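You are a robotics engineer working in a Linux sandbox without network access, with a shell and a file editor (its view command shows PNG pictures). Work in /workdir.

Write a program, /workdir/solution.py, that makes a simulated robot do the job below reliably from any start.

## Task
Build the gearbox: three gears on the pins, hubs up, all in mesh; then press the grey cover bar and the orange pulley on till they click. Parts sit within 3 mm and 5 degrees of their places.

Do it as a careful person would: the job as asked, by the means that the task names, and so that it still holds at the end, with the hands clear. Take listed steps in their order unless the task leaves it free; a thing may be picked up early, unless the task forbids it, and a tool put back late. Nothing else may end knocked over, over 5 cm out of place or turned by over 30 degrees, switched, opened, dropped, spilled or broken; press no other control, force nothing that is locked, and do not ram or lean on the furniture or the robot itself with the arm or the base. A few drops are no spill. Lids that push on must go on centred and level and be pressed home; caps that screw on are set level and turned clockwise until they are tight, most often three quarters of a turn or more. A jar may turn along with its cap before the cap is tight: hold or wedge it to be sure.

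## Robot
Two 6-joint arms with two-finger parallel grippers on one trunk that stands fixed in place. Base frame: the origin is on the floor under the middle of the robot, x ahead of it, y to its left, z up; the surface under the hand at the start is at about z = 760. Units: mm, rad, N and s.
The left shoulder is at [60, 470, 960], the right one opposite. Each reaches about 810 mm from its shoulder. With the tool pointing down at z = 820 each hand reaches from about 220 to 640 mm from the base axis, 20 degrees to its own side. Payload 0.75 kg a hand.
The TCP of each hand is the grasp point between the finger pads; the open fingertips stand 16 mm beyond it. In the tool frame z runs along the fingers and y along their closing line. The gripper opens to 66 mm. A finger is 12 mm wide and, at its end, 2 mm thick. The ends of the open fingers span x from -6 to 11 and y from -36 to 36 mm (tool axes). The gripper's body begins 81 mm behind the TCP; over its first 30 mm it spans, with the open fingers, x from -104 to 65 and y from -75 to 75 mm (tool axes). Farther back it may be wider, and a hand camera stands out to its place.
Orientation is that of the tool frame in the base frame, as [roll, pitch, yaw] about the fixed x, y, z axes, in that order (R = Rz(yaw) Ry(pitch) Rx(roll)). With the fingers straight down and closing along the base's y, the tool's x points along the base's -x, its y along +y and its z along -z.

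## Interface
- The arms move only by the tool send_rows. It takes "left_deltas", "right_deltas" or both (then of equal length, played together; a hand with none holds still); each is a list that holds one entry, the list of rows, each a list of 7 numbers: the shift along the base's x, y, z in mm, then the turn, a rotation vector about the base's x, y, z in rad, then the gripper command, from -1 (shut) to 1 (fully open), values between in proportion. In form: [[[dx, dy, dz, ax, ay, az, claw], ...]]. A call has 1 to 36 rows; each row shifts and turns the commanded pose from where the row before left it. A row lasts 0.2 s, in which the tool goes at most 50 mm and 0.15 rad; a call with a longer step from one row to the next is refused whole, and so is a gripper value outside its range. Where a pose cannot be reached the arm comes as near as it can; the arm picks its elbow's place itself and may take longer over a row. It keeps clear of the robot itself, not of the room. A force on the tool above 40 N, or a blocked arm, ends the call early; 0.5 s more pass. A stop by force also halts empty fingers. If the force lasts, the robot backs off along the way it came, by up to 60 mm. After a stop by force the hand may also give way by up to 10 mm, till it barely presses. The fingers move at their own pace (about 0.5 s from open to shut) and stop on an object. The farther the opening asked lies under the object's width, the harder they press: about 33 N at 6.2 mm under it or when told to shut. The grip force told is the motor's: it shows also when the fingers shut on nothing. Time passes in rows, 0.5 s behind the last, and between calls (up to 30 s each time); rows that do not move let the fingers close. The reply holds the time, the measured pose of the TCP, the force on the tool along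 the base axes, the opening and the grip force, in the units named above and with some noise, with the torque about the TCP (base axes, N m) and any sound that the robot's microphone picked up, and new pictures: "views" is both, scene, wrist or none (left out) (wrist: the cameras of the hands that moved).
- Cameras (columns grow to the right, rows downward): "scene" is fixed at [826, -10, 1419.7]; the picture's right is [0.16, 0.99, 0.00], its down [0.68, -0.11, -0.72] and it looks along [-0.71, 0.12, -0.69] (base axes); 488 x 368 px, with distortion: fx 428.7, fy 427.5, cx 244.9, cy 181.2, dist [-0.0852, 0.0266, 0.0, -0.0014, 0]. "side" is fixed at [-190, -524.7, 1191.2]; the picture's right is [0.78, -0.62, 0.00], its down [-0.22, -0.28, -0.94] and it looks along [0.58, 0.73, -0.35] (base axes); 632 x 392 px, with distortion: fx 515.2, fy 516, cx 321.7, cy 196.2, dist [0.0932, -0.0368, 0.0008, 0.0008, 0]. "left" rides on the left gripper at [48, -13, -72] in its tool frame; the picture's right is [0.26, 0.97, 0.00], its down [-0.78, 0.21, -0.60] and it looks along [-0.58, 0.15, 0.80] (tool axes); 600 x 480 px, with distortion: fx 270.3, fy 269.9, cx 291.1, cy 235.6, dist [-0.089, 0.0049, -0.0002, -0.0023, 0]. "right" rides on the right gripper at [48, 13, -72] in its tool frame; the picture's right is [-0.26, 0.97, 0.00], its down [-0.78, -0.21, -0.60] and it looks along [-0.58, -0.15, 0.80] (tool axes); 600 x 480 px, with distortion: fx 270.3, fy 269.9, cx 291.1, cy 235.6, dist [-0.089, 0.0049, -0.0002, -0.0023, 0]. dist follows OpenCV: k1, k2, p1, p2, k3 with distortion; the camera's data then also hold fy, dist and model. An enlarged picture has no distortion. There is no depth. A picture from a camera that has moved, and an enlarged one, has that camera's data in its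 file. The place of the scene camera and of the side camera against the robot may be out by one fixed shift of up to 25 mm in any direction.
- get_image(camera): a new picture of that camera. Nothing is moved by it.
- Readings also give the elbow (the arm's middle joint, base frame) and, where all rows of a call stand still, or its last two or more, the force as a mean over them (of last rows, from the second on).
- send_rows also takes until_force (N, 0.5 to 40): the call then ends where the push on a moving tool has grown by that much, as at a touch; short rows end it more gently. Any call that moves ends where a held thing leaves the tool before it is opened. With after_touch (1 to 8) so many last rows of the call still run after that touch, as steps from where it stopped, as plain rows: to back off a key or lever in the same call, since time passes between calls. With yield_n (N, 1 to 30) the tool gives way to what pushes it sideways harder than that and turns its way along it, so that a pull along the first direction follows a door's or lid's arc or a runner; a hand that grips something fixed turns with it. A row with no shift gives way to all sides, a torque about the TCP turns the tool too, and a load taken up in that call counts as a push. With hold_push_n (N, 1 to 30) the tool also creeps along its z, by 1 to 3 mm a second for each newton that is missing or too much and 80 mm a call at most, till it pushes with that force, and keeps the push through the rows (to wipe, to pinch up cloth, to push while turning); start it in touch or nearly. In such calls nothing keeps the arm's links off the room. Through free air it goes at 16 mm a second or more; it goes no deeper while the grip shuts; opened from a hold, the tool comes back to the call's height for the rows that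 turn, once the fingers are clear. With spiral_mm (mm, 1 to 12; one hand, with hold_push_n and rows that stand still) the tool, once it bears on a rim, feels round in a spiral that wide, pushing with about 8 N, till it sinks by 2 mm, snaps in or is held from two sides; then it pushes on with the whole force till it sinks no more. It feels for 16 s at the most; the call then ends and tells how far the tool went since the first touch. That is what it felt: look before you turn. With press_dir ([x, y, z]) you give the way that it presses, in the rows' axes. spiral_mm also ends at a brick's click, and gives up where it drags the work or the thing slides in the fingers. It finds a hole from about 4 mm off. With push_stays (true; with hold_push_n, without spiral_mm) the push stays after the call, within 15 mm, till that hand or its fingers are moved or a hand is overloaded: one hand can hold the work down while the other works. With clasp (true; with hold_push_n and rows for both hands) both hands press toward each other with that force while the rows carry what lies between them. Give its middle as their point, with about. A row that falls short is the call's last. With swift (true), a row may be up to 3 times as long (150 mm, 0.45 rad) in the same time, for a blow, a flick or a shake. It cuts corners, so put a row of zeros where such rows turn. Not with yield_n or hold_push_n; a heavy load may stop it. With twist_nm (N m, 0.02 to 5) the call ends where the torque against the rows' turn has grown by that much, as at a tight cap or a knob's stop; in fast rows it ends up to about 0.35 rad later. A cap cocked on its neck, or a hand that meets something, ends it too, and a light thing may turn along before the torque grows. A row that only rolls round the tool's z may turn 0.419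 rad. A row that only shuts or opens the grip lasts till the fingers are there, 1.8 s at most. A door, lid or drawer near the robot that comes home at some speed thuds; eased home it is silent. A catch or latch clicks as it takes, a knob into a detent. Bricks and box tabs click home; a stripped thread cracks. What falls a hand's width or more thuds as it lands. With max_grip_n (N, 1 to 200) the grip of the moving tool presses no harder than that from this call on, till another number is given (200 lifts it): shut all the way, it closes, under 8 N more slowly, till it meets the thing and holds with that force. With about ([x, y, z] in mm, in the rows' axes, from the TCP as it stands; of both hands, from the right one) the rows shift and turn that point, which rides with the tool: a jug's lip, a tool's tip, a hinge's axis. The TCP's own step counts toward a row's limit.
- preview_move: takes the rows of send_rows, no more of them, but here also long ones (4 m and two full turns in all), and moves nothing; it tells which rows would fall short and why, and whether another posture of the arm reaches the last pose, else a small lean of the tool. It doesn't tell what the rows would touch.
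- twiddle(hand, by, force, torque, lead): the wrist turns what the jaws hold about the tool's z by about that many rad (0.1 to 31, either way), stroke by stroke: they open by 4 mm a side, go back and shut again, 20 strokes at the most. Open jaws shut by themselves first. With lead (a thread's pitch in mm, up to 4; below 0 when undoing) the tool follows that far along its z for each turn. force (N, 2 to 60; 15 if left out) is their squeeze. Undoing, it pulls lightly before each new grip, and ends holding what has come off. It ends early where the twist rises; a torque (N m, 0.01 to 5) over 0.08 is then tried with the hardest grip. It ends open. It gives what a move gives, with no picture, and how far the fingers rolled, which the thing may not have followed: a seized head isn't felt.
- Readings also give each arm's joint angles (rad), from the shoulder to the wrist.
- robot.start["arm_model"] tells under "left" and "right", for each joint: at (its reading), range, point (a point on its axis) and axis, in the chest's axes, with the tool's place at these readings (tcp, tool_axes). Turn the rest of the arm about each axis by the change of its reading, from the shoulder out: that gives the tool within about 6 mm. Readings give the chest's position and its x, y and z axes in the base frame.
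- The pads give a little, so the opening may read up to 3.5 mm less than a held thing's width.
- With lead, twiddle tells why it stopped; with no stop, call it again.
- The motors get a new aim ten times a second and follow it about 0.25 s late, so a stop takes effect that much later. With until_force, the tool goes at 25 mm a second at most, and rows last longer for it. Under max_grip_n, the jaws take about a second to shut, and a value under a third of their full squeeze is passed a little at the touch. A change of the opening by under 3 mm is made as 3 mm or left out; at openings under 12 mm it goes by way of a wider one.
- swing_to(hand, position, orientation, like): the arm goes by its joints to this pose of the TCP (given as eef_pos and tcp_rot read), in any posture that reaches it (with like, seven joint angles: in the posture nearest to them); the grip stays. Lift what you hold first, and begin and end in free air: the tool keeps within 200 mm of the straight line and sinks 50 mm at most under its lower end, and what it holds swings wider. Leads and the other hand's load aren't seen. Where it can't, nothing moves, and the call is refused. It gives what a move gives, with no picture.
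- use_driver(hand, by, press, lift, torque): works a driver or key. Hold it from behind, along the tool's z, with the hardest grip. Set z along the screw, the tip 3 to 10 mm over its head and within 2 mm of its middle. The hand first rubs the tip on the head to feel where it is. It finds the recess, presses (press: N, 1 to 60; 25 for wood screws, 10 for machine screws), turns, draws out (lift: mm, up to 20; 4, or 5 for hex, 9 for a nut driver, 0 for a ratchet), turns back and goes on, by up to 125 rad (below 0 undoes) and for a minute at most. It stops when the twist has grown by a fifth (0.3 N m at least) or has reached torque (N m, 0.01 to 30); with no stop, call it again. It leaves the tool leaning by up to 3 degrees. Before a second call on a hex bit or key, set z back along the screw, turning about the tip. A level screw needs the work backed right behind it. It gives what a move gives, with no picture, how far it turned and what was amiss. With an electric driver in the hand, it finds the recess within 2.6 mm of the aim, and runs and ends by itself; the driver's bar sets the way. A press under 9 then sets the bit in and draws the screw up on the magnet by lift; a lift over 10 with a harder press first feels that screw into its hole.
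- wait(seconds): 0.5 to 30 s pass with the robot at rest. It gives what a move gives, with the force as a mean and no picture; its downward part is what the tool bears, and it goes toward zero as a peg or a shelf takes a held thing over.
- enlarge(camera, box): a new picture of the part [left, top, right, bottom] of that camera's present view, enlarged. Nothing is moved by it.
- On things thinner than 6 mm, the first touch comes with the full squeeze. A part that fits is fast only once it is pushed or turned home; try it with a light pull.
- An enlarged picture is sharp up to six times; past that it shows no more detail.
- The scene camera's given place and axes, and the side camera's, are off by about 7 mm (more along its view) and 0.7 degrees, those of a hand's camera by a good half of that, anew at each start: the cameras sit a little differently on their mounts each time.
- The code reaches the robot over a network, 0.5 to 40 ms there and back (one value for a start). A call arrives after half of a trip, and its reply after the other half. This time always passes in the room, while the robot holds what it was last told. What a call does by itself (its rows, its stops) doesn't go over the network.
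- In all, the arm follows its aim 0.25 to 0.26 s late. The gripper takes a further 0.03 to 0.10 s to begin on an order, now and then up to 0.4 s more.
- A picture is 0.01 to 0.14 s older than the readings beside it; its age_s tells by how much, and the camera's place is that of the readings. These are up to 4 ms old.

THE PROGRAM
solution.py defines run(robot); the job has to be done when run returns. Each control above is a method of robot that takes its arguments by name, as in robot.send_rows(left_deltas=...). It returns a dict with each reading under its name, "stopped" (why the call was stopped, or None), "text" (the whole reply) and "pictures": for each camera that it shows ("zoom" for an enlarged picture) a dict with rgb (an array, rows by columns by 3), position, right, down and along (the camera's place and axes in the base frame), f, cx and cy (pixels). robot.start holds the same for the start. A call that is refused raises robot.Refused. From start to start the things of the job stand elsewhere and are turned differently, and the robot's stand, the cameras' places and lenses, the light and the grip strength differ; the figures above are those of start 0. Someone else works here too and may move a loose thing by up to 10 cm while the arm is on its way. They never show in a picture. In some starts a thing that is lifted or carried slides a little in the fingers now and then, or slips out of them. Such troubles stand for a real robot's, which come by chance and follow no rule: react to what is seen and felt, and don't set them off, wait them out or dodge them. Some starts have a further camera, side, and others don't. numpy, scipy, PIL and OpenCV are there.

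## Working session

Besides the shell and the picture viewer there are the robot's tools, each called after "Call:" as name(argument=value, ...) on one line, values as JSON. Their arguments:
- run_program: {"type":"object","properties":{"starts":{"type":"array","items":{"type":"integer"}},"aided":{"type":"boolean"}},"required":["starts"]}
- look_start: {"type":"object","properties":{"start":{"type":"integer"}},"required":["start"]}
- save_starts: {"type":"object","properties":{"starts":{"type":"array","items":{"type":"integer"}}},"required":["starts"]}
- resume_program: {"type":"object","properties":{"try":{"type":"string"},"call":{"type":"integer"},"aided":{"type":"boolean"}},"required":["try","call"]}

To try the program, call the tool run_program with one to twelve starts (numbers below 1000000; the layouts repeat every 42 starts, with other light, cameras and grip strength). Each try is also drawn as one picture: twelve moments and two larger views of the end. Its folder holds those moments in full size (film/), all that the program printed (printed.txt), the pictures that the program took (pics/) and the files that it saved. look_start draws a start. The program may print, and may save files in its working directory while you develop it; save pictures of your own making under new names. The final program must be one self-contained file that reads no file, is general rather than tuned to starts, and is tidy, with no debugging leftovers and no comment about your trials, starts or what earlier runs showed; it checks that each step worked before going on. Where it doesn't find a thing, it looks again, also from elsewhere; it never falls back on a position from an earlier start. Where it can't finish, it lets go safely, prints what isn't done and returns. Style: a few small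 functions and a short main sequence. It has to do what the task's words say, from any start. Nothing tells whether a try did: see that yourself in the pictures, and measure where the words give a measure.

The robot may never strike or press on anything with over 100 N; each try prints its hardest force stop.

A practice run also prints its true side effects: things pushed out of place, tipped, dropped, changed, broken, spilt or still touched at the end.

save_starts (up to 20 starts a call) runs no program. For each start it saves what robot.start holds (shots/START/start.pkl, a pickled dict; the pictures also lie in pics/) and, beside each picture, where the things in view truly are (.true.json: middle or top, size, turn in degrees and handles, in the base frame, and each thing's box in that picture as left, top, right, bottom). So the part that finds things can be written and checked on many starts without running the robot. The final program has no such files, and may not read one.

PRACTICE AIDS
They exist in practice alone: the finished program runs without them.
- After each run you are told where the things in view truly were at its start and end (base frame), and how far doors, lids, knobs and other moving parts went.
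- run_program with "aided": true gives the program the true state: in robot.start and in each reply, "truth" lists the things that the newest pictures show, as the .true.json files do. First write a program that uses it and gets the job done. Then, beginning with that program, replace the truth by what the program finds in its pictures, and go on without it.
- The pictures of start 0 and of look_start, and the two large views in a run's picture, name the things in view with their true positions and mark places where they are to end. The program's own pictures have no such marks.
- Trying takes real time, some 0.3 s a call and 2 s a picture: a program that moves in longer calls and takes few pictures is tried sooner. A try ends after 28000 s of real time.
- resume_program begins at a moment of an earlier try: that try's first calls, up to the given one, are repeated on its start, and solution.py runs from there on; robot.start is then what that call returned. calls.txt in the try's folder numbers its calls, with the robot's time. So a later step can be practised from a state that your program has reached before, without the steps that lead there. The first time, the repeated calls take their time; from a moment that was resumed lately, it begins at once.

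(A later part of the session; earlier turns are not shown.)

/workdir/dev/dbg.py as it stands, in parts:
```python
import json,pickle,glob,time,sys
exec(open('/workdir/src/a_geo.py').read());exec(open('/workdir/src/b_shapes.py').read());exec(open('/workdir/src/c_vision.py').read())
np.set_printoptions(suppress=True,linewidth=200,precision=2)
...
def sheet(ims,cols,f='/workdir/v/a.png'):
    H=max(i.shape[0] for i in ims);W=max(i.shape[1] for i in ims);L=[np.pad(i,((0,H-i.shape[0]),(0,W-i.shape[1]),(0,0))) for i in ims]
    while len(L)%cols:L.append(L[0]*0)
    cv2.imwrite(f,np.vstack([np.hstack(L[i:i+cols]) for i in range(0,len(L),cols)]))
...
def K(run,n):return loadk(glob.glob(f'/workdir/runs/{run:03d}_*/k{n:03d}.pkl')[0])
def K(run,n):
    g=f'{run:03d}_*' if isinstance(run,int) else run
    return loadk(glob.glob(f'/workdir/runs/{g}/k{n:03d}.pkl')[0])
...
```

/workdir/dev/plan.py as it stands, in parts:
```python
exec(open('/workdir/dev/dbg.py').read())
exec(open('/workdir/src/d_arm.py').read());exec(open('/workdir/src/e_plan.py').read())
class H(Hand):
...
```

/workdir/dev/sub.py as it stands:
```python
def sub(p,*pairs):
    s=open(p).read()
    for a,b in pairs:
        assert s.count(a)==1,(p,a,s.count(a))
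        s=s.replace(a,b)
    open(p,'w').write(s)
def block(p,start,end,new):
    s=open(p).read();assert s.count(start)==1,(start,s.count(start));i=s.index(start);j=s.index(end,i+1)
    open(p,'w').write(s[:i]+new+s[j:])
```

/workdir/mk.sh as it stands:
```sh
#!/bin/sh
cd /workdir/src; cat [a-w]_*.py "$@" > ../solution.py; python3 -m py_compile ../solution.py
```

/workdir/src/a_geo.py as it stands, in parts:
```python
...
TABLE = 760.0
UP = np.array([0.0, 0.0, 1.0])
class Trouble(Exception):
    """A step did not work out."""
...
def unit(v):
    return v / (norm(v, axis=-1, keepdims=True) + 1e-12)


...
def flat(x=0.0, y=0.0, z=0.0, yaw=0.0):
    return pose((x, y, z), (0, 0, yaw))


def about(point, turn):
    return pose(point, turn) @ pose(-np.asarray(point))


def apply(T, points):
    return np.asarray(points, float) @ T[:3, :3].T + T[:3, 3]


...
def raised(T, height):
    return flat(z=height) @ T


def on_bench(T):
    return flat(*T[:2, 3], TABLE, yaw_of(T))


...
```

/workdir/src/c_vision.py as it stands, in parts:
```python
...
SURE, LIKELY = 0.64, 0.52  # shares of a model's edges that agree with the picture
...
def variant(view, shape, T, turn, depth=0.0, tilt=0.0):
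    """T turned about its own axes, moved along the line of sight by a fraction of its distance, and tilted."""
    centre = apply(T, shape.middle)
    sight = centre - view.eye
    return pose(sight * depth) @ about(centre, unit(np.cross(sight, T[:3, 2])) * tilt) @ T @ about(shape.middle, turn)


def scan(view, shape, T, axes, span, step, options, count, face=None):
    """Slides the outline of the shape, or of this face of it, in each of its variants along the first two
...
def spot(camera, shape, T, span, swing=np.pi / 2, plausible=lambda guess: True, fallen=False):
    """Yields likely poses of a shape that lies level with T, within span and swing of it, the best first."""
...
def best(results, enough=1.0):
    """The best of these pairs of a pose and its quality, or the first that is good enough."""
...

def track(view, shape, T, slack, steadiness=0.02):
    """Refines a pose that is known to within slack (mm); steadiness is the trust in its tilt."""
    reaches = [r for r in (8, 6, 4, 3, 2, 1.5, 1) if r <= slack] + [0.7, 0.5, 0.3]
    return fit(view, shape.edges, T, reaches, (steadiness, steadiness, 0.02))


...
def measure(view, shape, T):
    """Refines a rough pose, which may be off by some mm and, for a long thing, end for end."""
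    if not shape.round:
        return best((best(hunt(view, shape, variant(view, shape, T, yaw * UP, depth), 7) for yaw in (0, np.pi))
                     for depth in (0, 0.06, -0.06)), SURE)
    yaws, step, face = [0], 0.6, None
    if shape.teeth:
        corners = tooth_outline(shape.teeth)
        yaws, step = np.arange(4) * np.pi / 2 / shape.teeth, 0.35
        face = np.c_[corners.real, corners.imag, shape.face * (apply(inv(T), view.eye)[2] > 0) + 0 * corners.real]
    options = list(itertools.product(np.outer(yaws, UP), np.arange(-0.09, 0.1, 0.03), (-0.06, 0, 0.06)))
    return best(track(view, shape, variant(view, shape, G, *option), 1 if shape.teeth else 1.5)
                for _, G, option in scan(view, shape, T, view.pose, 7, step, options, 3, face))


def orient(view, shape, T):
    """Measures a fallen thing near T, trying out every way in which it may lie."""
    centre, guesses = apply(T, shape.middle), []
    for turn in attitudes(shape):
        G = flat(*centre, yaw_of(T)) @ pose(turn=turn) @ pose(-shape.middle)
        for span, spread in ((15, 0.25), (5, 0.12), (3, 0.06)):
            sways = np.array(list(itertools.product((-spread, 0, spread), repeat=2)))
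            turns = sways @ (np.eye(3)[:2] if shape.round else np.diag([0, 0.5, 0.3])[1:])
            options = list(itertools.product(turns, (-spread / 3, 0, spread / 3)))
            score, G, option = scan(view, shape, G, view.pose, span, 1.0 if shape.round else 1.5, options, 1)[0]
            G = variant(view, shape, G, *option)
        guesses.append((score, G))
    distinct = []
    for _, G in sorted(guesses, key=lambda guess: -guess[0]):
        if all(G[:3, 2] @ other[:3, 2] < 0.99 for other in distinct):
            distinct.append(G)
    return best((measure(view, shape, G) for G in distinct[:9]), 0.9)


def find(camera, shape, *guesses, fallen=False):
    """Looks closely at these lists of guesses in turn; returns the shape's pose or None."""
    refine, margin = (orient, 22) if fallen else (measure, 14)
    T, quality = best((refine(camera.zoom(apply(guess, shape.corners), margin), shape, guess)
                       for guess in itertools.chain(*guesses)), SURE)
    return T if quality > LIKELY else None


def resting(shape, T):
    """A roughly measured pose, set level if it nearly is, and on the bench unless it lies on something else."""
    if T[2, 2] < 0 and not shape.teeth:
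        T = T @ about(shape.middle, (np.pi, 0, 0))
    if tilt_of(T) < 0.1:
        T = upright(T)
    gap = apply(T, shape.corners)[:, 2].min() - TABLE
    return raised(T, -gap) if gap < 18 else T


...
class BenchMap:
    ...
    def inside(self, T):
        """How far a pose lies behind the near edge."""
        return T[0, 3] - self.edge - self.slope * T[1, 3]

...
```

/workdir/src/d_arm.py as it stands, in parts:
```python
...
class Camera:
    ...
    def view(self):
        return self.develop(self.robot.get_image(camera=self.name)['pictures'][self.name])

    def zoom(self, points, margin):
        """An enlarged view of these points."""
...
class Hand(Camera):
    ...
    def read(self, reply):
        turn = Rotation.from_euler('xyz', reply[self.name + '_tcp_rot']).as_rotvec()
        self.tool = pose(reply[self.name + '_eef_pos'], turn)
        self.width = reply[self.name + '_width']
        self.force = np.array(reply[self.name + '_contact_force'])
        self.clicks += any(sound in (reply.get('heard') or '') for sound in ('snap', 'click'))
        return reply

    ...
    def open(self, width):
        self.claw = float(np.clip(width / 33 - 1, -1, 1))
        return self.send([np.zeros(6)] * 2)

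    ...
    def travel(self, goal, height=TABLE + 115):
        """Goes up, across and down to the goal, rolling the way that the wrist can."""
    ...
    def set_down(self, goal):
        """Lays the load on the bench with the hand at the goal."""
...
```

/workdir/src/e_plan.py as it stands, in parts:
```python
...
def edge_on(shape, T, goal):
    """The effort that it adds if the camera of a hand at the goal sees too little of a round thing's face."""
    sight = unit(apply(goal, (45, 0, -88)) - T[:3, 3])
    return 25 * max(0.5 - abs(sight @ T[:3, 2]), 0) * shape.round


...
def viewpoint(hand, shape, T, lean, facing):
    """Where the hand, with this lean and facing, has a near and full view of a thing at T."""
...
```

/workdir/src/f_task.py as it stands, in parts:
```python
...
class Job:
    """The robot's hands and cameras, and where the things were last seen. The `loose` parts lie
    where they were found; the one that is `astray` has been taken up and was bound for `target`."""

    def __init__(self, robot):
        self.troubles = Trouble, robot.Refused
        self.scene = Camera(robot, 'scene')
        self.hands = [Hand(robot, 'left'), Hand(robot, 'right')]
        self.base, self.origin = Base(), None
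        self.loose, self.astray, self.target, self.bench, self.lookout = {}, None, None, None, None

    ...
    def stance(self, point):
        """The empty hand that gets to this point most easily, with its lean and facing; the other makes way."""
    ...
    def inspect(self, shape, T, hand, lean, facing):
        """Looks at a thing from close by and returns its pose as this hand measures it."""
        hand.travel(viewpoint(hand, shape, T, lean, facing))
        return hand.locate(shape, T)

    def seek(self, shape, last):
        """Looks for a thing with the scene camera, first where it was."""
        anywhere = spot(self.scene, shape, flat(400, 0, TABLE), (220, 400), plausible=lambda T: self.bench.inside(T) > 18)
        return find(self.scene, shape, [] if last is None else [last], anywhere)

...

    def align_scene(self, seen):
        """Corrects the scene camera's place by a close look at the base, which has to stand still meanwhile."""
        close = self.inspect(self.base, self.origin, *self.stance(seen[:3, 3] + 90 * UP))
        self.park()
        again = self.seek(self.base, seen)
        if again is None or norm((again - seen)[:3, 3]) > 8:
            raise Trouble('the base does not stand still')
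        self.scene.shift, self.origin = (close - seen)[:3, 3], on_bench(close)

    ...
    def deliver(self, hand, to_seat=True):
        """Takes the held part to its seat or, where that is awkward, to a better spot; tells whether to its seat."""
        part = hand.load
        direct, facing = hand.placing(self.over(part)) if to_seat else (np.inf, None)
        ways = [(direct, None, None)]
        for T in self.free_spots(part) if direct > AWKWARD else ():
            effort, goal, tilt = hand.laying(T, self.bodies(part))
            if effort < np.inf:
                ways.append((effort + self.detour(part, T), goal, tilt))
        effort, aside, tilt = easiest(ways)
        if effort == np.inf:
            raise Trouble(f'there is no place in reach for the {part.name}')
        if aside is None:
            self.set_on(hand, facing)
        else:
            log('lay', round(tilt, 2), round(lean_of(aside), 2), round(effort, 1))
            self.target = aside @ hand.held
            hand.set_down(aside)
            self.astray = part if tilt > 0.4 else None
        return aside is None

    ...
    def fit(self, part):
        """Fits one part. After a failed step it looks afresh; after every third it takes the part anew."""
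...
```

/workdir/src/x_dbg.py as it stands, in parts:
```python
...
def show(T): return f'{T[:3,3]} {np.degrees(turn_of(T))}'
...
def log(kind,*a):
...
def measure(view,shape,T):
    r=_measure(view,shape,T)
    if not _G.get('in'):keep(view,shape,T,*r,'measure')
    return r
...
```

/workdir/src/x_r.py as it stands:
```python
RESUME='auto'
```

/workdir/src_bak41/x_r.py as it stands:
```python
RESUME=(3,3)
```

Call:
resume_program(try="041_start13", call=178, aided=true)

```text
start 13: the program ran to its end; ended at 569 s after 136 calls; force stops 0; side effects: none; picture: runs/046_start13/film.png
truly, at the start (base frame, mm): gearbox base middle [358.0, -1.0, 794.0], turned -98.0 degrees; white gear middle [290.0, -146.0, 768.0], turned 161.0 degrees; red gear middle [421.0, 203.0, 768.0], turned 62.0 degrees; blue gear middle [326.0, 207.0, 776.0], turned -37.0 degrees; cover bar middle [254.0, -26.0, 764.0], turned 87.0 degrees; pulley middle [373.0, -174.0, 766.0], turned 1.0 degrees; green practice board middle [495.0, -35.0, 774.0], turned -90.0 degrees; steel board holder middle [495.0, -35.0, 767.0], turned -90.0 degrees; soldering iron middle [561.0, -156.0, 799.0], turned -90.0 degrees; soldering iron rest middle [560.0, -140.0, 783.0], turned -90.0 degrees; tester contact spring middle [521.0, 182.0, 785.0], slid to -0.0 (shut 0.0, open 2.0); test button middle [526.0, 138.0, 780.0], slid to -0.0 (shut 0.0, open 2.0); yellow battery tester middle [545.0, 155.0, 774.0], turned -94.0 degrees; white battery charger middle [620.0, 15.0, 777.0], turned -88.0 degrees; yellow bell button middle [552.0, 323.0, 779.0], slid to -0.0 (shut 0.0, open 2.0); spray head middle [745.0, -95.0, 883.0], slid to -0.0 (shut 0.0, open 5.0)
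truly, at the end (base frame, mm): gearbox base middle [322.0, -36.0, 794.0], turned -100.0 degrees; white gear middle [326.0, -9.0, 800.0], turned 138.0 degrees; red gear middle [321.0, -37.0, 807.0], turned 39.0 degrees; blue gear middle [316.0, -70.0, 822.0], turned -89.0 degrees; cover bar middle [322.0, -36.0, 821.0], turned -100.0 degrees; pulley middle [373.0, -174.0, 766.0], turned 1.0 degrees; motor switch middle [543.0, 419.0, 782.0], slid to 0.0 (shut 0.0, open 12.0); servo dial middle [553.0, 369.0, 790.0], turned to 0.0 degrees (shut 0.0, open 180.0); board power switch middle [541.0, 457.0, 782.0], slid to 0.0 (shut 0.0, open 12.0); yellow bell button middle [552.0, 323.0, 779.0], slid to -0.0 (shut 0.0, open 2.0); empty white reel middle [435.0, -595.0, 772.0], turned -70.0 degrees; kitchen scale tare button middle [524.0, -525.0, 779.0], slid to -0.0 (shut 0.0, open 2.0); tester contact spring middle [521.0, 182.0, 785.0], slid to -0.0 (shut 0.0, open 2.0); experiment board middle [600.0, 360.0, 780.0], turned -87.0 degrees; soldering iron middle [561.0, -156.0, 799.0], turned -90.0 degrees; test button middle [526.0, 138.0, 780.0], slid to -0.0 (shut 0.0, open 2.0)
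truly, parts that move: tester contact spring slides from 0 (shut) to 2 (open) mm: -0 at the start, -0 to -0 on the way, -0 at the end; test button slides from 0 (shut) to 2 (open) mm: -0 at the start, -0 to -0 on the way, -0 at the end; yellow bell button slides from 0 (shut) to 2 (open) mm: -0 at the start, -0 to -0 on the way, -0 at the end; spray head slides from 0 (shut) to 5 (open) mm: -0 at the start, -0 to -0 on the way, -0 at the end; servo dial turns from 0 (shut) to 180 (open) degrees: 0 at the start, 0 to 0 on the way, 0 at the end; kitchen scale tare button slides from 0 (shut) to 2 (open) mm: -0 at the start, -0 to -0 on the way, -0 at the end; top desk drawer slides from 0 (shut) to 360 (open) mm: 0 at the start, 0 to 0 on the way, 0 at the end; yellow propeller turns from 0 (shut) to 360 (open) degrees: -0 at the start, -0 to -0 on the way, -0 at the end
auto (3, 3, 3) []
c126 #66 heard: snap
```

Call:
resume_program(try="042_start6", call=259, aided=true)

```text
start 6: the program ran to its end; ended at 643 s after 166 calls; force stops 0; side effects: none; picture: runs/047_start6/film.png
truly, at the start (base frame, mm): gearbox base middle [375.0, 47.0, 794.0], turned -71.0 degrees; white gear middle [341.0, -90.0, 768.0], turned 121.0 degrees; red gear middle [453.0, -134.0, 768.0], turned -93.0 degrees; blue gear middle [385.0, 208.0, 776.0], turned -134.0 degrees; cover bar middle [262.0, -11.0, 764.0], turned 79.0 degrees; pulley middle [397.0, -215.0, 766.0], turned 112.0 degrees; test button middle [526.0, 138.0, 780.0], slid to -0.0 (shut 0.0, open 2.0); yellow battery tester middle [545.0, 155.0, 774.0], turned -94.0 degrees; green practice board middle [495.0, -35.0, 774.0], turned -90.0 degrees; steel board holder middle [495.0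, -35.0, 767.0], turned -90.0 degrees; soldering iron middle [561.0, -155.0, 799.0], turned -90.0 degrees; soldering iron rest middle [560.0, -140.0, 783.0], turned -90.0 degrees; yellow bell button middle [552.0, 323.0, 779.0], slid to -0.0 (shut 0.0, open 2.0); white battery charger middle [620.0, 15.0, 777.0], turned -88.0 degrees; servo dial middle [552.0, 370.0, 790.0], turned to 0.0 degrees (shut 0.0, open 180.0); yellow propeller middle [650.0, 270.0, 806.0], turned to -0.0 degrees (shut 0.0, open 360.0)
truly, at the end (base frame, mm): gearbox base middle [375.0, 47.0, 794.0], turned -71.0 degrees; white gear middle [366.0, 74.0, 800.0], turned 103.0 degrees; red gear middle [375.0, 46.0, 807.0], turned -74.0 degrees; blue gear middle [386.0, 15.0, 822.0], turned -147.0 degrees; cover bar middle [355.0, 190.0, 764.0], turned -174.0 degrees; pulley middle [422.0, -13.0, 796.0], turned -68.0 degrees; empty white reel middle [435.0, -595.0, 772.0], turned -70.0 degrees; servo dial middle [552.0, 370.0, 790.0], turned to 0.0 degrees (shut 0.0, open 180.0); motor switch middle [543.0, 419.0, 782.0], slid to 0.0 (shut 0.0, open 12.0); board power switch middle [541.0, 457.0, 782.0], slid to 0.0 (shut 0.0, open 12.0); yellow bell button middle [552.0, 323.0, 779.0], slid to -0.0 (shut 0.0, open 2.0); tester contact spring middle [521.0, 182.0, 785.0], slid to -0.0 (shut 0.0, open 2.0); soldering iron middle [561.0, -155.0, 799.0], turned -90.0 degrees; experiment board middle [600.0, 360.0, 780.0], turned -87.0 degrees; test button middle [526.0, 138.0, 780.0], slid to -0.0 (shut 0.0, open 2.0); top desk drawer middle [385.0, -519.0, 618.0], slid to 0.0 (shut 0.0, open 360.0)
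truly, parts that move: test button slides from 0 (shut) to 2 (open) mm: -0 at the start, -0 to -0 on the way, -0 at the end; yellow bell button slides from 0 (shut) to 2 (open) mm: -0 at the start, -0 to -0 on the way, -0 at the end; servo dial turns from 0 (shut) to 180 (open) degrees: 0 at the start, 0 to 0 on the way, 0 at the end; yellow propeller turns from 0 (shut) to 360 (open) degrees: -0 at the start, -0 to -0 on the way, -0 at the end; board power switch slides from 0 (shut) to 12 (open) mm: 0 at the start, 0 to 0 on the way, 0 at the end; top desk drawer slides from 0 (shut) to 360 (open) mm: 0 at the start, 0 to 0 on the way, 0 at the end; spray head slides from 0 (shut) to 5 (open) mm: -0 at the start, -0 to -0 on the way, -0 at the end; soldering switch slides from 0 (shut) to 12 (open) mm: 0 at the start, 0 to 0 on the way, 0 at the end
auto (3, 4, 4) [(4, 180)]
c43 #57 the pulley is out of reach
c64 #101 the pulley is not where it was
c86 #154 the pulley is not where it was
c110 #225 the pulley is not where it was
c133 #287 the pulley is not where it was
c159 #376 the pulley is not where it was
Not fitted: pulley (the pulley is not where it was).
```

```bash
cd /workdir && for r in 045_start7 046_start13 047_start6; do echo == $r; grep -v "watch\|settle" runs/$r/log.txt | cut -c1-190; done
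```

```text
== 045_start7
c2 #-1 fingers 370 0.88 [ 0.7 -0.6 14.9] q 
c4 #-1 fingers 370 0.92 [ 3.4  1.1 15.4] q 
c26 #11 survey [391.19 -34.33 760.  ] [ -0.    -0.   -90.17] [281. -55. 769.] [390. 227. 759.] [277.  55. 761.] [ 315. -197.  760.] q 0.64 0.14 0.02 0.03 0.02 0.87 0.94 0.92
c31 #15 survey [391.18 -34.34 760.  ] [ -0.    -0.   -90.17] [390. 227. 758.] [277.  55. 761.] [ 315. -197.  760.] q 0.84 0.87 0.94 0.94
c41 #62 fallen None q 0.41 0.19 0.17 0.15 0.05 0.08 0.03 0.10
c59 #127 found red gear [283.86 -64.24 772.97] [  0.08   0.8  -80.26] [283.86 -64.24 760.  ] [  0.     0.   -80.27] q 0.30 0.66 0.28 0.21 0.41 0.46 0.22 0.28
c59 #127 plan red gear right 0.1 0.0 29 q 
c73 #132 trouble: the red gear is not in the hand q 
c79 #136 survey [391.17 -34.39 760.  ] [ -0.    -0.   -90.17] [390. 227. 758.] [277.  55. 761.] [ 315. -197.  760.] q 0.85 0.85 0.95 0.93
c89 #183 fallen None q 0.08 0.08 0.04 0.08 0.07 0.07 0.03 0.08
c106 #234 found red gear [283.75 -63.93 777.21] [-105.51 -144.99   -0.02] [283.75 -63.93 776.09] [-105.51 -144.99   -0.02] q 0.00 0.00 0.01 0.74 0.26 0.29 0.68 0.93
c106 #234 hold 15.43540192591015 q 
c106 #234 plan red gear right 0.26 0.0 58 q 
c120 #239 lay 2.48 -0.4 18.0 q 0.96
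c124 #239 down [ 413.21 -211.12  773.89] [-135.06  -99.98   58.13] [-4.8 -4.2  6.2] q 
c133 #243 survey [391.18 -34.35 760.  ] [ -0.    -0.   -90.17] [390. 227. 758.] [277.  55. 761.] [ 314. -197.  760.] q 0.84 0.86 0.96 0.94
c139 #254 fallen [ 412.74 -211.03  779.08] [164.45  -6.17 -51.5 ] q 0.52 0.51 0.39 0.66 0.40 0.31 0.37 0.47
c143 #255 found red gear [ 414.04 -215.26  778.64] [ -76.67 -128.93   34.37] [ 414.04 -215.26  777.61] [ -76.67 -128.93   34.37] q 0.93
c143 #255 hold 14.383944765745149 q 
c143 #255 plan red gear right -0.45 2.4 58 q 
c158 #261 lay 1.3 0.8 13.2 q 0.93
c162 #261 down [ 282.24 -107.16  775.22] [-63.34 -39.45  -9.88] [-1.8 -2.2  2. ] q 
c170 #265 survey [391.16 -34.36 760.  ] [ -0.    -0.   -90.17] [390. 227. 758.] [277.  55. 761.] [ 314. -197.  760.] q 0.85 0.86 0.95 0.94
c180 #312 fallen None q 0.04 0.05 0.05 0.05 0.07 0.04 0.06 0.09
c184 #315 found red gear [ 292.34 -105.43  757.69] [  0.86  -0.23 145.61] [ 292.34 -105.43  760.  ] [  0.     0.   145.61] q 0.30 0.37 0.95
c184 #315 plan red gear right 0.1 0.0 29 q 
c223 #335 placed red gear [ 0.28 -0.38  0.85] [-0.06 -0.22  2.65] q 0.80 0.87
== 046_start13
c2 #-1 fingers 370 0.92 [ 5.7 -1.8 16.8] q 
c4 #-1 fingers 370 0.91 [ 0.5  3.2 21.5] q 
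c18 #5 survey [320.52 -35.23 760.  ] [ -0.    -0.   -99.56] [254. -25. 762.] [ 372. -173.  760.] q 0.79 0.86 0.80 0.79 0.82 0.96
c21 #7 survey [320.5  -35.24 760.  ] [ -0.    -0.   -99.56] [ 372. -173.  760.] q 0.78 0.96
c33 #23 fallen [254.55 -24.84 762.54] [ 1.03  0.58 87.18] q 0.44 0.64 0.52 0.81 0.39 0.47 0.35 0.47
c39 #27 found cover bar [252.78 -26.52 760.96] [-0.29  0.54 87.44] [252.78 -26.52 760.  ] [ 0.    0.   87.44] q 0.88 0.44 0.74 0.96
c39 #27 hold 7.075131500657465 q 
c39 #27 plan cover bar right 0.0 0.4 36 q 
c52 #32 lay 0.0 0.01 7.5 q 0.89
c56 #32 down [429.98   1.07 760.58] [  0.06  -0.01 -89.85] [ 2.1  1.9 13. ] q 
c65 #35 survey [320.47 -35.22 760.  ] [ -0.    -0.   -99.55] [426.   8. 760.] [ 372. -173.  760.] q 0.84 0.91 0.96
c65 #35 plan cover bar right 0.4 0.7 40 q 
c114 #63 placed cover bar [-0.04  0.09  0.14] [0.09 0.04 0.07] q 0.71 0.79
c124 #66 press 12 [-1.5 -1.7 13.2] [ 0.74  0.76 -7.61] q 
c125 #66 press 20 [-1.7 -1.3 20.5] [ 0.98  0.88 -7.72] q 
c126 #66 heard heard: snap q 
c126 #66 press 26 [-5.4 -8.6 26.1] [ 0.68  0.28 -8.84] q 
== 047_start6
c2 #-1 fingers 370 0.95 [ 0.8  4.3 23.1] q 
c10 #-1 fingers 210 0.8 [ 4.4  3.7 13.9] q 
c31 #10 survey [377.83  45.57 760.  ] [  0.     0.   -71.18] [356. 190. 763.] None q 0.76 0.79 0.96 0.29 0.16 0.24 0.20 0.47
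c34 #12 survey [378.28  45.17 760.  ] [  0.     0.   -71.24] [356. 190. 763.] q 0.76 0.97
c39 #48 fallen [646.18  82.84 690.54] [ -6.48  37.31 -27.92] q 0.26 0.28 0.25 0.24 0.27 0.22 0.27 0.28
c43 #57 found pulley [660.84  -5.58 618.88] [ 6.98 60.18  5.99] [660.84  -5.58 774.66] [ 6.98 60.18  5.99] q 0.27 0.34 0.12 0.16 0.12 0.16 0.10 0.11
c43 #57 hold inf q 
c43 #57 trouble: the pulley is out of reach q 
c47 #59 survey [378.23  45.22 760.  ] [  0.     0.   -71.24] [356. 190. 763.] q 0.75 0.97
c51 #86 fallen [634.    90.63 700.35] [ -6.63  37.61 -27.86] q 0.27 0.28 0.35 0.37 0.29 0.25 0.26 0.24
c55 #95 found pulley [603.12 123.18 703.38] [53.67 -2.61 -1.63] [603.12 123.18 773.7 ] [53.67 -2.61 -1.63] q 0.53 0.35 0.27 0.21 0.24 0.21 0.20 0.19
c55 #95 hold 5.870163673906829 q 
c55 #95 plan pulley left -0.17 2.4 46 q 
c64 #101 trouble: the pulley is not where it was q 0.02 0.15 0.05 0.00 0.12 0.05
c68 #103 survey [378.    45.42 760.  ] [  0.     0.   -71.21] [356. 190. 763.] q 0.76 0.97
c73 #139 fallen [640.11  85.55 695.37] [ -6.43  37.39 -27.94] q 0.26 0.29 0.28 0.27 0.30 0.27 0.29 0.41
c77 #148 found pulley [592.11 142.99 728.72] [53.79 -2.73 -1.4 ] [592.11 142.99 773.72] [53.79 -2.73 -1.4 ] q 0.31 0.37 0.25 0.22 0.15 0.22 0.27 0.23
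c77 #148 hold 4.824320073584074 q 
c77 #148 plan pulley left -0.17 2.4 46 q 
c86 #154 trouble: the pulley is not where it was q 0.04 0.18 0.15 0.10 0.17 0.22
c90 #156 survey [378.14  45.3  760.  ] [  0.     0.   -71.23] [356. 190. 763.] q 0.78 0.97
c95 #192 fallen [390.26 212.94 871.95] [ -9.22  39.61 -33.51] q 0.79 0.38 0.25 0.24 0.22 0.23 0.19 0.26
c101 #219 found pulley [467.53 311.98 864.28] [-13.99  58.29 -19.09] [467.53 311.98 864.28] [-13.99  58.29 -19.09] q 0.28 0.62 0.25 0.27 0.28 0.26 0.22 0.24
c101 #219 hold 1.4670310332042649 q 
c101 #219 plan pulley left -0.44 0.1 46 q 
c110 #225 trouble: the pulley is not where it was q 0.00 0.09 0.16 0.17 0.23 0.19
c114 #227 survey [378.27  45.17 760.  ] [  0.     0.   -71.24] [356. 190. 763.] q 0.77 0.97
c120 #272 fallen [468.99 161.56 821.52] [56.79 -7.68  7.89] q 0.30 0.31 0.29 0.23 0.49 0.23 0.37 0.21
c124 #281 found pulley [509.43 140.9  829.23] [10.62 54.75 12.91] [509.43 140.9  829.23] [10.62 54.75 12.91] q 0.22 0.29 0.38 0.24 0.23 0.20 0.21 0.26
c124 #281 hold 6.0534790173829265 q 
c124 #281 plan pulley left 0.86 0.6 46 q 
c133 #287 trouble: the pulley is not where it was q 0.19 0.25 0.21 0.15 0.10 0.12
c137 #289 survey [378.25  45.19 760.  ] [  0.     0.   -71.24] [356. 190. 763.] q 0.78 0.97
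c142 #325 fallen [420.1  196.27 845.86] [ -9.24  39.62 -33.52] q 0.37 0.72 0.26 0.40 0.22 0.20 0.20 0.22
c150 #370 found pulley [503.75 144.83 830.63] [73.26 -0.82 -5.85] [503.75 144.83 830.63] [73.26 -0.82 -5.85] q 0.25 0.22 0.22 0.65 0.73 0.16 0.17 0.17
c150 #370 hold 4.6005995009909775 q 
c150 #370 plan pulley left 0.82 -1.0 46 q 
c159 #376 trouble: the pulley is not where it was q 0.04 0.20 0.22 0.14 0.12 0.04
```

```bash
cd /workdir && python3 - <<'E'
exec(open('dev/dbg.py').read())
def bestk(run,a,b):
    L=[(K(run,n)[2]['q'],n) for n in range(a,b+1)];return max(L)
ims=[]
for run,a,b in (('047_start6',13,48),('047_start6',49,57),('047_start6',87,95),('047_start6',157,192),('047_start6',193,219),('047_start6',326,370),('045_start7',1,11),('045_start7',63,127),('045_start7',266,312)):
    q,n=bestk(run,a,b);print(run,n,round(q,2));im=cv2.imread(f'runs/{run}/d{n:03d}.jpg');ims.append(cv2.resize(im,None,fx=400/max(im.shape),fy=400/max(im.shape),interpolation=cv2.INTER_AREA))
sheet(ims,3)
E
```

```text
047_start6 40 0.69
047_start6 49 0.85
047_start6 87 0.77
047_start6 185 0.79
047_start6 211 0.8
047_start6 367 0.73
045_start7 10 0.94
045_start7 63 0.84
045_start7 266 0.82
```

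View /workdir/v/a.png

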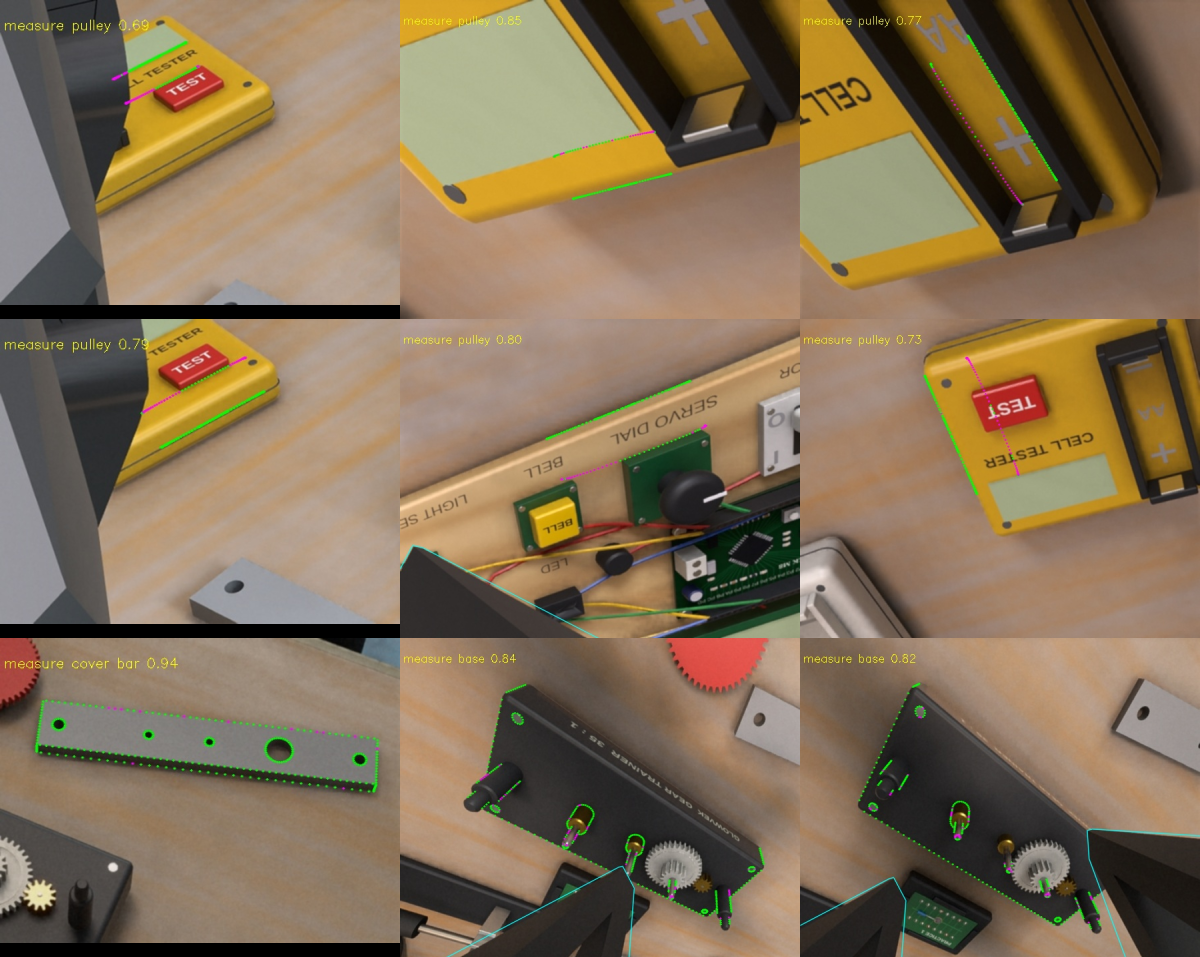

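```bash
cd /workdir && python3 - <<'E'
exec(open('dev/sub.py').read())
sub('src/c_vision.py',
("""    return best((measure(view, shape, G) for G in distinct[:9]), 0.9)
""","""    G, quality = best((measure(view, shape, G) for G in distinct[:9]), 0.9)
    return best([(G, quality), track(view, shape, G @ about(shape.middle, (np.pi, 0, 0)), 1)])
"""),
("""    return best(track(view, shape, variant(view, shape, G, *option), 1 if shape.teeth else 1.5)
                for _, G, option in scan(view, shape, T, view.pose, 7, step, options, 3, face))
""","""    return best(track(view, shape, variant(view, shape, G, *option), 1 if shape.teeth else 1.5)
                for _, G, option in scan(view, shape, T, view.pose, 7, step, options, 3, face))
"""),
("""    return fit(view, shape.edges, T, reaches, (steadiness, steadiness, 0.02))
""","""    T, quality = fit(view, shape.edges, T, reaches, (steadiness, steadiness, 0.02))
    return T, 0.0 if shape.round and openness(view.eye, T) < 0.2 else quality  # any two lines look like a disc edge on
"""),
("""def track(view,""","""def openness(eye, T):
    \"\"\"How squarely the eye looks at a face of the thing at T, from 0 to 1.\"\"\"
    return abs(unit(eye - T[:3, 3]) @ T[:3, 2])


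def track(view,"""),
("""    T, quality = best((refine(camera.zoom(apply(guess, shape.corners), margin), shape, guess)
                       for guess in itertools.chain(*guesses)), SURE)
""","""    results = (refine(camera.zoom(apply(guess, shape.corners), margin), shape, guess) for guess in itertools.chain(*guesses))
    T, quality = best(((T, quality) for T, quality in results if -40 < height_of(shape, T) < 260), SURE)
"""),
("""    gap = apply(T, shape.corners)[:, 2].min() - TABLE
    return raised(T, -gap) if gap < 18 else T
""","""    return raised(T, -height_of(shape, T)) if height_of(shape, T) < 18 else T
"""),
("""def find(camera,""","""def height_of(shape, T):
    return apply(T, shape.corners)[:, 2].min() - TABLE


def find(camera,"""))
sub('src/e_plan.py',("""    sight = unit(apply(goal, (45, 0, -88)) - T[:3, 3])
    return 25 * max(0.5 - abs(sight @ T[:3, 2]), 0) * shape.round
""","""    return 25 * max(0.5 - openness(apply(goal, (45, 0, -88)), T), 0) * shape.round
"""))
block('src/f_task.py',"    def seek(self, shape, last):","    def align_scene",'''    def seek(self, shape, last=None, fallen=False):
        """Looks for a thing with the scene camera, first where it was."""
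        def plausible(T):
            others = [other for part, other in self.loose.items() if part is not shape and fallen]
            return self.bench.inside(T) > 18 and all(norm((T - other)[:2, 3]) > 22 for other in others)

        anywhere = spot(self.scene, shape, flat(400, 0, TABLE + 10 * fallen), (220, 400), plausible=plausible, fallen=fallen)
        return find(self.scene, shape, [] if last is None else [last], anywhere, fallen=fallen)

    def search(self, shape, first=(), fallen=False):
        """Looks for a thing with the hands' cameras, at these poses first and then all over the bench."""
        for T in [*first, *(flat(x, y, TABLE) for y in (0, -160, 160, -320, 320) for x in (330, 480))]:
            with suppress(Trouble):
                hand, lean, facing = self.stance(T[:3, 3] + 90 * UP)
                if fallen and norm((T - self.origin)[:2, 3]) < 130:
                    with suppress(Trouble):
                        self.origin = self.inspect(self.base, on_bench(self.origin), hand, lean, facing)
                hand.travel(viewpoint(hand, shape, T, lean, facing))
                found = find(hand, shape, spot(hand, shape, flat(*T[:3, 3]), 95, fallen=fallen), fallen=fallen)
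                if found is not None and -25 < height_of(shape, found) < 90:
                    log('found', shape.name, show(found), show(resting(shape, found)))
                    return resting(shape, found)
        raise Trouble(f'the {shape.name} is nowhere to be seen')

    def seek_fallen(self, part):
        """Finds a part however it lies: where it was laid or where the scene camera sees it, else over the base."""
        hint = self.laid
        for fallen in (False, True):
            hint = self.seek(part, fallen=fallen) if hint is None else hint
        log('fallen', None if hint is None else show(hint))
        self.laid = None
        return self.search(part, [T for T in (hint, raised(self.origin, 40)) if T is not None], fallen=True)

''')
s=open('src/f_task.py').read().replace('self.target','self.laid').replace("has been taken up and was bound for `target`.","has been taken up since, and perhaps `laid` down tilted.").replace("self.astray, self.laid = part, None\n        hand.grip","self.astray = part\n        hand.grip")
s=s.replace("""            self.laid = aside @ hand.held
            hand.set_down(aside)
            self.astray = part if tilt > 0.4 else None
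""","""            self.astray, self.laid = (part, aside @ hand.held) if tilt > 0.4 else (None, None)
            hand.set_down(aside)
""")
open('src/f_task.py','w').write(s)
E
./mk.sh x_dbg.py x_r.py; grep -n "laid" src/f_task.py
```

```text
5:    where they were found; the one that is `astray` has been taken up since, and perhaps `laid` down tilted."""
12:        self.loose, self.astray, self.laid, self.bench, self.lookout = {}, None, None, None, None
82:        """Finds a part however it lies: where it was laid or where the scene camera sees it, else over the base."""
83:        hint = self.laid
87:        self.laid = None
298:            self.astray, self.laid = (part, aside @ hand.held) if tilt > 0.4 else (None, None)
398:        self.astray = self.laid = None
```

```bash
cd /workdir && sed -i 's/if -40 < height_of/if -60 < height_of/' src/c_vision.py && ./mk.sh x_dbg.py x_r.py
```

```text
(no output)
```

Call:
resume_program(try="042_start6", call=259, aided=true)

```text
start 6: the program ran to its end; ended at 1307 s after 619 calls; force stops 0; side effects: none; picture: runs/048_start6/film.png
truly, at the start (base frame, mm): gearbox base middle [375.0, 47.0, 794.0], turned -71.0 degrees; white gear middle [341.0, -90.0, 768.0], turned 121.0 degrees; red gear middle [453.0, -134.0, 768.0], turned -93.0 degrees; blue gear middle [385.0, 208.0, 776.0], turned -134.0 degrees; cover bar middle [262.0, -11.0, 764.0], turned 79.0 degrees; pulley middle [397.0, -215.0, 766.0], turned 112.0 degrees; test button middle [526.0, 138.0, 780.0], slid to -0.0 (shut 0.0, open 2.0); yellow battery tester middle [545.0, 155.0, 774.0], turned -94.0 degrees; green practice board middle [495.0, -35.0, 774.0], turned -90.0 degrees; steel board holder middle [495.0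, -35.0, 767.0], turned -90.0 degrees; soldering iron middle [561.0, -155.0, 799.0], turned -90.0 degrees; soldering iron rest middle [560.0, -140.0, 783.0], turned -90.0 degrees; yellow bell button middle [552.0, 323.0, 779.0], slid to -0.0 (shut 0.0, open 2.0); white battery charger middle [620.0, 15.0, 777.0], turned -88.0 degrees; servo dial middle [552.0, 370.0, 790.0], turned to 0.0 degrees (shut 0.0, open 180.0); yellow propeller middle [650.0, 270.0, 806.0], turned to -0.0 degrees (shut 0.0, open 360.0)
truly, at the end (base frame, mm): gearbox base middle [375.0, 47.0, 794.0], turned -71.0 degrees; white gear middle [366.0, 74.0, 800.0], turned 103.0 degrees; red gear middle [375.0, 46.0, 807.0], turned -74.0 degrees; blue gear middle [386.0, 15.0, 822.0], turned -147.0 degrees; cover bar middle [355.0, 190.0, 764.0], turned -174.0 degrees; pulley middle [422.0, -13.0, 796.0], turned -68.0 degrees; motor switch middle [543.0, 419.0, 782.0], slid to 0.0 (shut 0.0, open 12.0); servo dial middle [552.0, 370.0, 790.0], turned to 0.0 degrees (shut 0.0, open 180.0); empty white reel middle [435.0, -595.0, 772.0], turned -70.0 degrees; board power switch middle [541.0, 457.0, 782.0], slid to 0.0 (shut 0.0, open 12.0); yellow bell button middle [552.0, 323.0, 779.0], slid to -0.0 (shut 0.0, open 2.0); soldering iron middle [561.0, -155.0, 799.0], turned -90.0 degrees; experiment board middle [600.0, 360.0, 780.0], turned -87.0 degrees; test button middle [526.0, 138.0, 780.0], slid to -0.0 (shut 0.0, open 2.0); top desk drawer middle [385.0, -519.0, 618.0], slid to 0.0 (shut 0.0, open 360.0); kitchen scale middle [610.0, -470.0, 769.0], turned -90.0 degrees
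truly, parts that move: test button slides from 0 (shut) to 2 (open) mm: -0 at the start, -0 to -0 on the way, -0 at the end; yellow bell button slides from 0 (shut) to 2 (open) mm: -0 at the start, -0 to -0 on the way, -0 at the end; servo dial turns from 0 (shut) to 180 (open) degrees: 0 at the start, 0 to 0 on the way, 0 at the end; yellow propeller turns from 0 (shut) to 360 (open) degrees: -0 at the start, -0 to -0 on the way, -0 at the end; board power switch slides from 0 (shut) to 12 (open) mm: 0 at the start, 0 to 0 on the way, 0 at the end; tester contact spring slides from 0 (shut) to 2 (open) mm: -0 at the start, -0 to -0 on the way, -0 at the end; top desk drawer slides from 0 (shut) to 360 (open) mm: 0 at the start, 0 to 0 on the way, 0 at the end; motor switch slides from 0 (shut) to 12 (open) mm: 0 at the start, 0 to 0 on the way, 0 at the end
auto (3, 4, 4) [(4, 180)]
c144 #561 the pulley is nowhere to be seen
c260 #1112 the pulley is nowhere to be seen
c376 #1663 the pulley is nowhere to be seen
c496 #2215 the pulley is nowhere to be seen
c612 #2766 the pulley is nowhere to be seen
Not fitted: pulley (the pulley is nowhere to be seen).
```

Call:
resume_program(try="042_start4", call=192, aided=true)

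```text
start 4: the program ran to its end; ended at 1291 s after 273 calls; force stops 0; side effects: none; picture: runs/049_start4/film.png
truly, at the start (base frame, mm): gearbox base middle [375.0, -24.0, 794.0], turned -88.0 degrees; white gear middle [319.0, -261.0, 768.0], turned 123.0 degrees; red gear middle [458.0, 176.0, 768.0], turned 175.0 degrees; blue gear middle [425.0, -180.0, 776.0], turned 87.0 degrees; cover bar middle [294.0, -101.0, 764.0], turned -86.0 degrees; pulley middle [298.0, 129.0, 766.0], turned 112.0 degrees; green practice board middle [495.0, -35.0, 774.0], turned -90.0 degrees; steel board holder middle [495.0, -35.0, 767.0], turned -90.0 degrees; soldering iron middle [561.0, -156.0, 799.0], turned -90.0 degrees; soldering iron rest middle [560.0, -140.0, 783.0], turned -90.0 degrees; test button middle [526.0, 138.0, 780.0], slid to -0.0 (shut 0.0, open 2.0); yellow battery tester middle [545.0, 155.0, 774.0], turned -94.0 degrees; white battery charger middle [620.0, 15.0, 777.0], turned -88.0 degrees; yellow bell button middle [552.0, 323.0, 779.0], slid to -0.0 (shut 0.0, open 2.0); servo dial middle [553.0, 369.0, 790.0], turned to 0.0 degrees (shut 0.0, open 180.0); yellow propeller middle [650.0, 270.0, 806.0], turned to -0.0 degrees (shut 0.0, open 360.0)
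truly, at the end (base frame, mm): gearbox base middle [375.0, -25.0, 794.0], turned -88.0 degrees; white gear middle [374.0, 3.0, 800.0], turned 113.0 degrees; red gear middle [375.0, -26.0, 807.0], turned 161.0 degrees; blue gear middle [377.0, -59.0, 822.0], turned 98.0 degrees; cover bar middle [323.0, -10.0, 764.0], turned -85.0 degrees; pulley middle [298.0, 129.0, 766.0], turned 112.0 degrees; servo dial middle [553.0, 369.0, 790.0], turned to 0.0 degrees (shut 0.0, open 180.0); motor switch middle [543.0, 419.0, 782.0], slid to 0.0 (shut 0.0, open 12.0); empty white reel middle [435.0, -595.0, 772.0], turned -70.0 degrees; yellow bell button middle [552.0, 323.0, 779.0], slid to -0.0 (shut 0.0, open 2.0); kitchen scale tare button middle [524.0, -525.0, 779.0], slid to -0.0 (shut 0.0, open 2.0); soldering iron middle [561.0, -156.0, 799.0], turned -90.0 degrees; experiment board middle [600.0, 360.0, 780.0], turned -87.0 degrees; test button middle [526.0, 138.0, 780.0], slid to -0.0 (shut 0.0, open 2.0); kitchen scale middle [610.0, -470.0, 769.0], turned -90.0 degrees; top desk drawer middle [385.0, -519.0, 618.0], slid to 0.0 (shut 0.0, open 360.0)
truly, parts that move: test button slides from 0 (shut) to 2 (open) mm: -0 at the start, -0 to -0 on the way, -0 at the end; yellow bell button slides from 0 (shut) to 2 (open) mm: -0 at the start, -0 to -0 on the way, -0 at the end; servo dial turns from 0 (shut) to 180 (open) degrees: 0 at the start, 0 to 0 on the way, 0 at the end; yellow propeller turns from 0 (shut) to 360 (open) degrees: -0 at the start, -0 to -0 on the way, -0 at the end; motor switch slides from 0 (shut) to 12 (open) mm: 0 at the start, 0 to 0 on the way, 0 at the end; top desk drawer slides from 0 (shut) to 360 (open) mm: 0 at the start,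 0 to 0 on the way, 0 at the end; spray head slides from 0 (shut) to 5 (open) mm: -0 at the start, -0 to -0 on the way, -0 at the end; soldering switch slides from 0 (shut) to 12 (open) mm: 0 at the start, 0 to 0 on the way, 0 at the end
auto (3, 3, 3) []
c74 #121 the right hand does not settle
c117 #192 the cover bar is out of reach
c155 #258 the cover bar is out of reach
c192 #324 the cover bar is out of reach
c229 #390 the cover bar is out of reach
c266 #456 the cover bar is out of reach
Not fitted: cover bar, pulley (the cover bar is out of reach).
```

Call:
resume_program(try="042_start5", call=259, aided=true)

```text
start 5: the program ran to its end; ended at 650 s after 123 calls; force stops 0; side effects: none; picture: runs/050_start5/film.png
truly, at the start (base frame, mm): gearbox base middle [335.0, -58.0, 794.0], turned -92.0 degrees; white gear middle [320.0, -246.0, 768.0], turned 101.0 degrees; red gear middle [347.0, 115.0, 768.0], turned -179.0 degrees; blue gear middle [279.0, 184.0, 776.0], turned 75.0 degrees; cover bar middle [248.0, 47.0, 764.0], turned -105.0 degrees; pulley middle [445.0, -158.0, 766.0], turned 137.0 degrees; green practice board middle [495.0, -35.0, 774.0], turned -90.0 degrees; test button middle [526.0, 138.0, 780.0], slid to -0.0 (shut 0.0, open 2.0); steel board holder middle [495.0, -35.0, 767.0], turned -90.0 degrees; yellow battery tester middle [545.0, 155.0, 774.0], turned -94.0 degrees; soldering iron middle [561.0, -155.0, 799.0], turned -90.0 degrees; yellow bell button middle [552.0, 323.0, 779.0], slid to -0.0 (shut 0.0, open 2.0); soldering iron rest middle [560.0, -140.0, 783.0], turned -90.0 degrees; second bay contact spring middle [577.0, -4.0, 791.0], slid to -0.0 (shut 0.0, open 2.0); servo dial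 middle [552.0, 370.0, 790.0], turned to 0.0 degrees (shut 0.0, open 180.0); yellow propeller middle [650.0, 270.0, 806.0], turned to -0.0 degrees (shut 0.0, open 360.0)
truly, at the end (base frame, mm): gearbox base middle [335.0, -58.0, 794.0], turned -92.0 degrees; white gear middle [336.0, -30.0, 800.0], turned 107.0 degrees; red gear middle [334.0, -59.0, 807.0], turned 172.0 degrees; blue gear middle [334.0, -92.0, 822.0], turned 136.0 degrees; cover bar middle [335.0, -58.0, 821.0], turned -92.0 degrees; pulley middle [334.0, -92.0, 832.0], turned 42.0 degrees; empty white reel middle [435.0, -595.0, 772.0], turned -70.0 degrees; servo dial middle [552.0, 370.0, 790.0], turned to 0.0 degrees (shut 0.0, open 180.0); board power switch middle [541.0, 457.0, 782.0], slid to 0.0 (shut 0.0, open 12.0); kitchen scale tare button middle [524.0, -525.0, 779.0], slid to -0.0 (shut 0.0, open 2.0); yellow bell button middle [552.0, 323.0, 779.0], slid to -0.0 (shut 0.0, open 2.0); soldering iron middle [561.0, -155.0, 799.0], turned -90.0 degrees; test button middle [526.0, 138.0, 780.0], slid to -0.0 (shut 0.0, open 2.0); experiment board middle [600.0, 360.0, 780.0], turned -87.0 degrees; kitchen scale middle [610.0, -470.0, 769.0], turned -90.0 degrees; yellow battery tester middle [545.0, 155.0, 774.0], turned -94.0 degrees
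truly, parts that move: test button slides from 0 (shut) to 2 (open) mm: -0 at the start, -0 to -0 on the way, -0 at the end; yellow bell button slides from 0 (shut) to 2 (open) mm: -0 at the start, -0 to -0 on the way, -0 at the end; second bay contact spring slides from 0 (shut) to 2 (open) mm: -0 at the start, -0 to -0 on the way, -0 at the end; servo dial turns from 0 (shut) to 180 (open) degrees: 0 at the start, 0 to 0 on the way, 0 at the end; yellow propeller turns from 0 (shut) to 360 (open) degrees: -0 at the start, -0 to -0 on the way, -0 at the end; board power switch slides from 0 (shut) to 12 (open) mm: 0 at the start, 0 to 0 on the way, 0 at the end; top desk drawer slides from 0 (shut) to 360 (open) mm: 0 at the start, 0 to 0 on the way, 0 at the end; spray head slides from 0 (shut) to 5 (open) mm: -0 at the start, -0 to -0 on the way, -0 at the end
auto (4, 4, 4) [(4, 42)]
c113 #55 heard: snap
```

```bash
cd /workdir && cat > lg.sh <<'E'
#!/bin/sh
for r in "$@"; do for d in runs/$r*; do echo == $d; grep -v "watch\|settle\|fingers\|survey\| press " $d/log.txt | sed 's/ q .*//' | cut -c1-150; done; done
E
chmod +x lg.sh; ./lg.sh 048 049 050
```

```text
== runs/048_start6
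c44 #62 fallen None
c144 #561 trouble: the pulley is nowhere to be seen
c160 #613 fallen None
c260 #1112 trouble: the pulley is nowhere to be seen
c276 #1164 fallen None
c376 #1663 trouble: the pulley is nowhere to be seen
c386 #1670 fallen [409.65  -0.13 803.57] [ 1.48  0.68 -0.03]
c496 #2215 trouble: the pulley is nowhere to be seen
c512 #2267 fallen None
c612 #2766 trouble: the pulley is nowhere to be seen
== runs/049_start4
c48 #68 fallen None
c58 #114 found cover bar [398.67 -27.16 788.76] [36.63 48.74 73.61] [398.67 -27.16 784.44] [36.63 48.74 73.61]
c58 #114 hold inf
c58 #114 drag [65.  0.  0.] 23.525237821243383 -6.881726281887609
c58 #114 plan cover bar right 0.1 -0.0 0
c105 #184 fallen None
c117 #192 found cover bar [387.   -15.1  782.04] [ 22.45 -24.24 -83.47] [387.   -15.1  769.07] [ 22.45 -24.24 -83.47]
c117 #192 hold inf
c117 #192 trouble: the cover bar is out of reach
c143 #250 fallen None
c155 #258 found cover bar [387.31 -15.29 782.44] [ 22.62 -24.15 -83.42] [387.31 -15.29 768.88] [ 22.62 -24.15 -83.42]
c155 #258 hold inf
c155 #258 trouble: the cover bar is out of reach
c180 #316 fallen None
c192 #324 found cover bar [386.97 -15.39 782.08] [ 22.56 -24.14 -83.43] [386.97 -15.39 768.91] [ 22.56 -24.14 -83.43]
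c192 #324 hold inf
c192 #324 trouble: the cover bar is out of reach
c217 #382 fallen None
c229 #390 found cover bar [386.8  -15.31 782.26] [ 22.53 -24.13 -83.43] [386.8  -15.31 768.93] [ 22.53 -24.13 -83.43]
c229 #390 hold inf
c229 #390 trouble: the cover bar is out of reach
c254 #448 fallen None
c266 #456 found cover bar [386.94 -15.2  782.4 ] [ 22.59 -24.14 -83.43] [386.94 -15.2  768.9 ] [ 22.59 -24.14 -83.43]
c266 #456 hold inf
c266 #456 trouble: the cover bar is out of reach
== runs/050_start5
c34 #25 fallen [329.89 -96.35 835.48] [37.46 17.96  6.93]
c40 #27 found pulley [ 334.84 -102.5   845.07] [-141.74    8.19   29.93] [330.83 -95.53 836.16] [35.17 23.07 -6.31]
c40 #27 hold 1.047088413349625
c40 #27 plan pulley right 0.21 1.1 46
c53 #32 lay 0.0 -0.51 3.8
c57 #32 down [ 431.12 -162.72  762.41] [   1.04    0.77 -138.  ] [ 0.1 -0.6 11. ]
c65 #34 plan pulley right 0.0 0.0 50
c102 #52 placed pulley [0.23 0.36 1.86] [-0.17 -0.04  0.  ]
c113 #55 heard heard: snap
```

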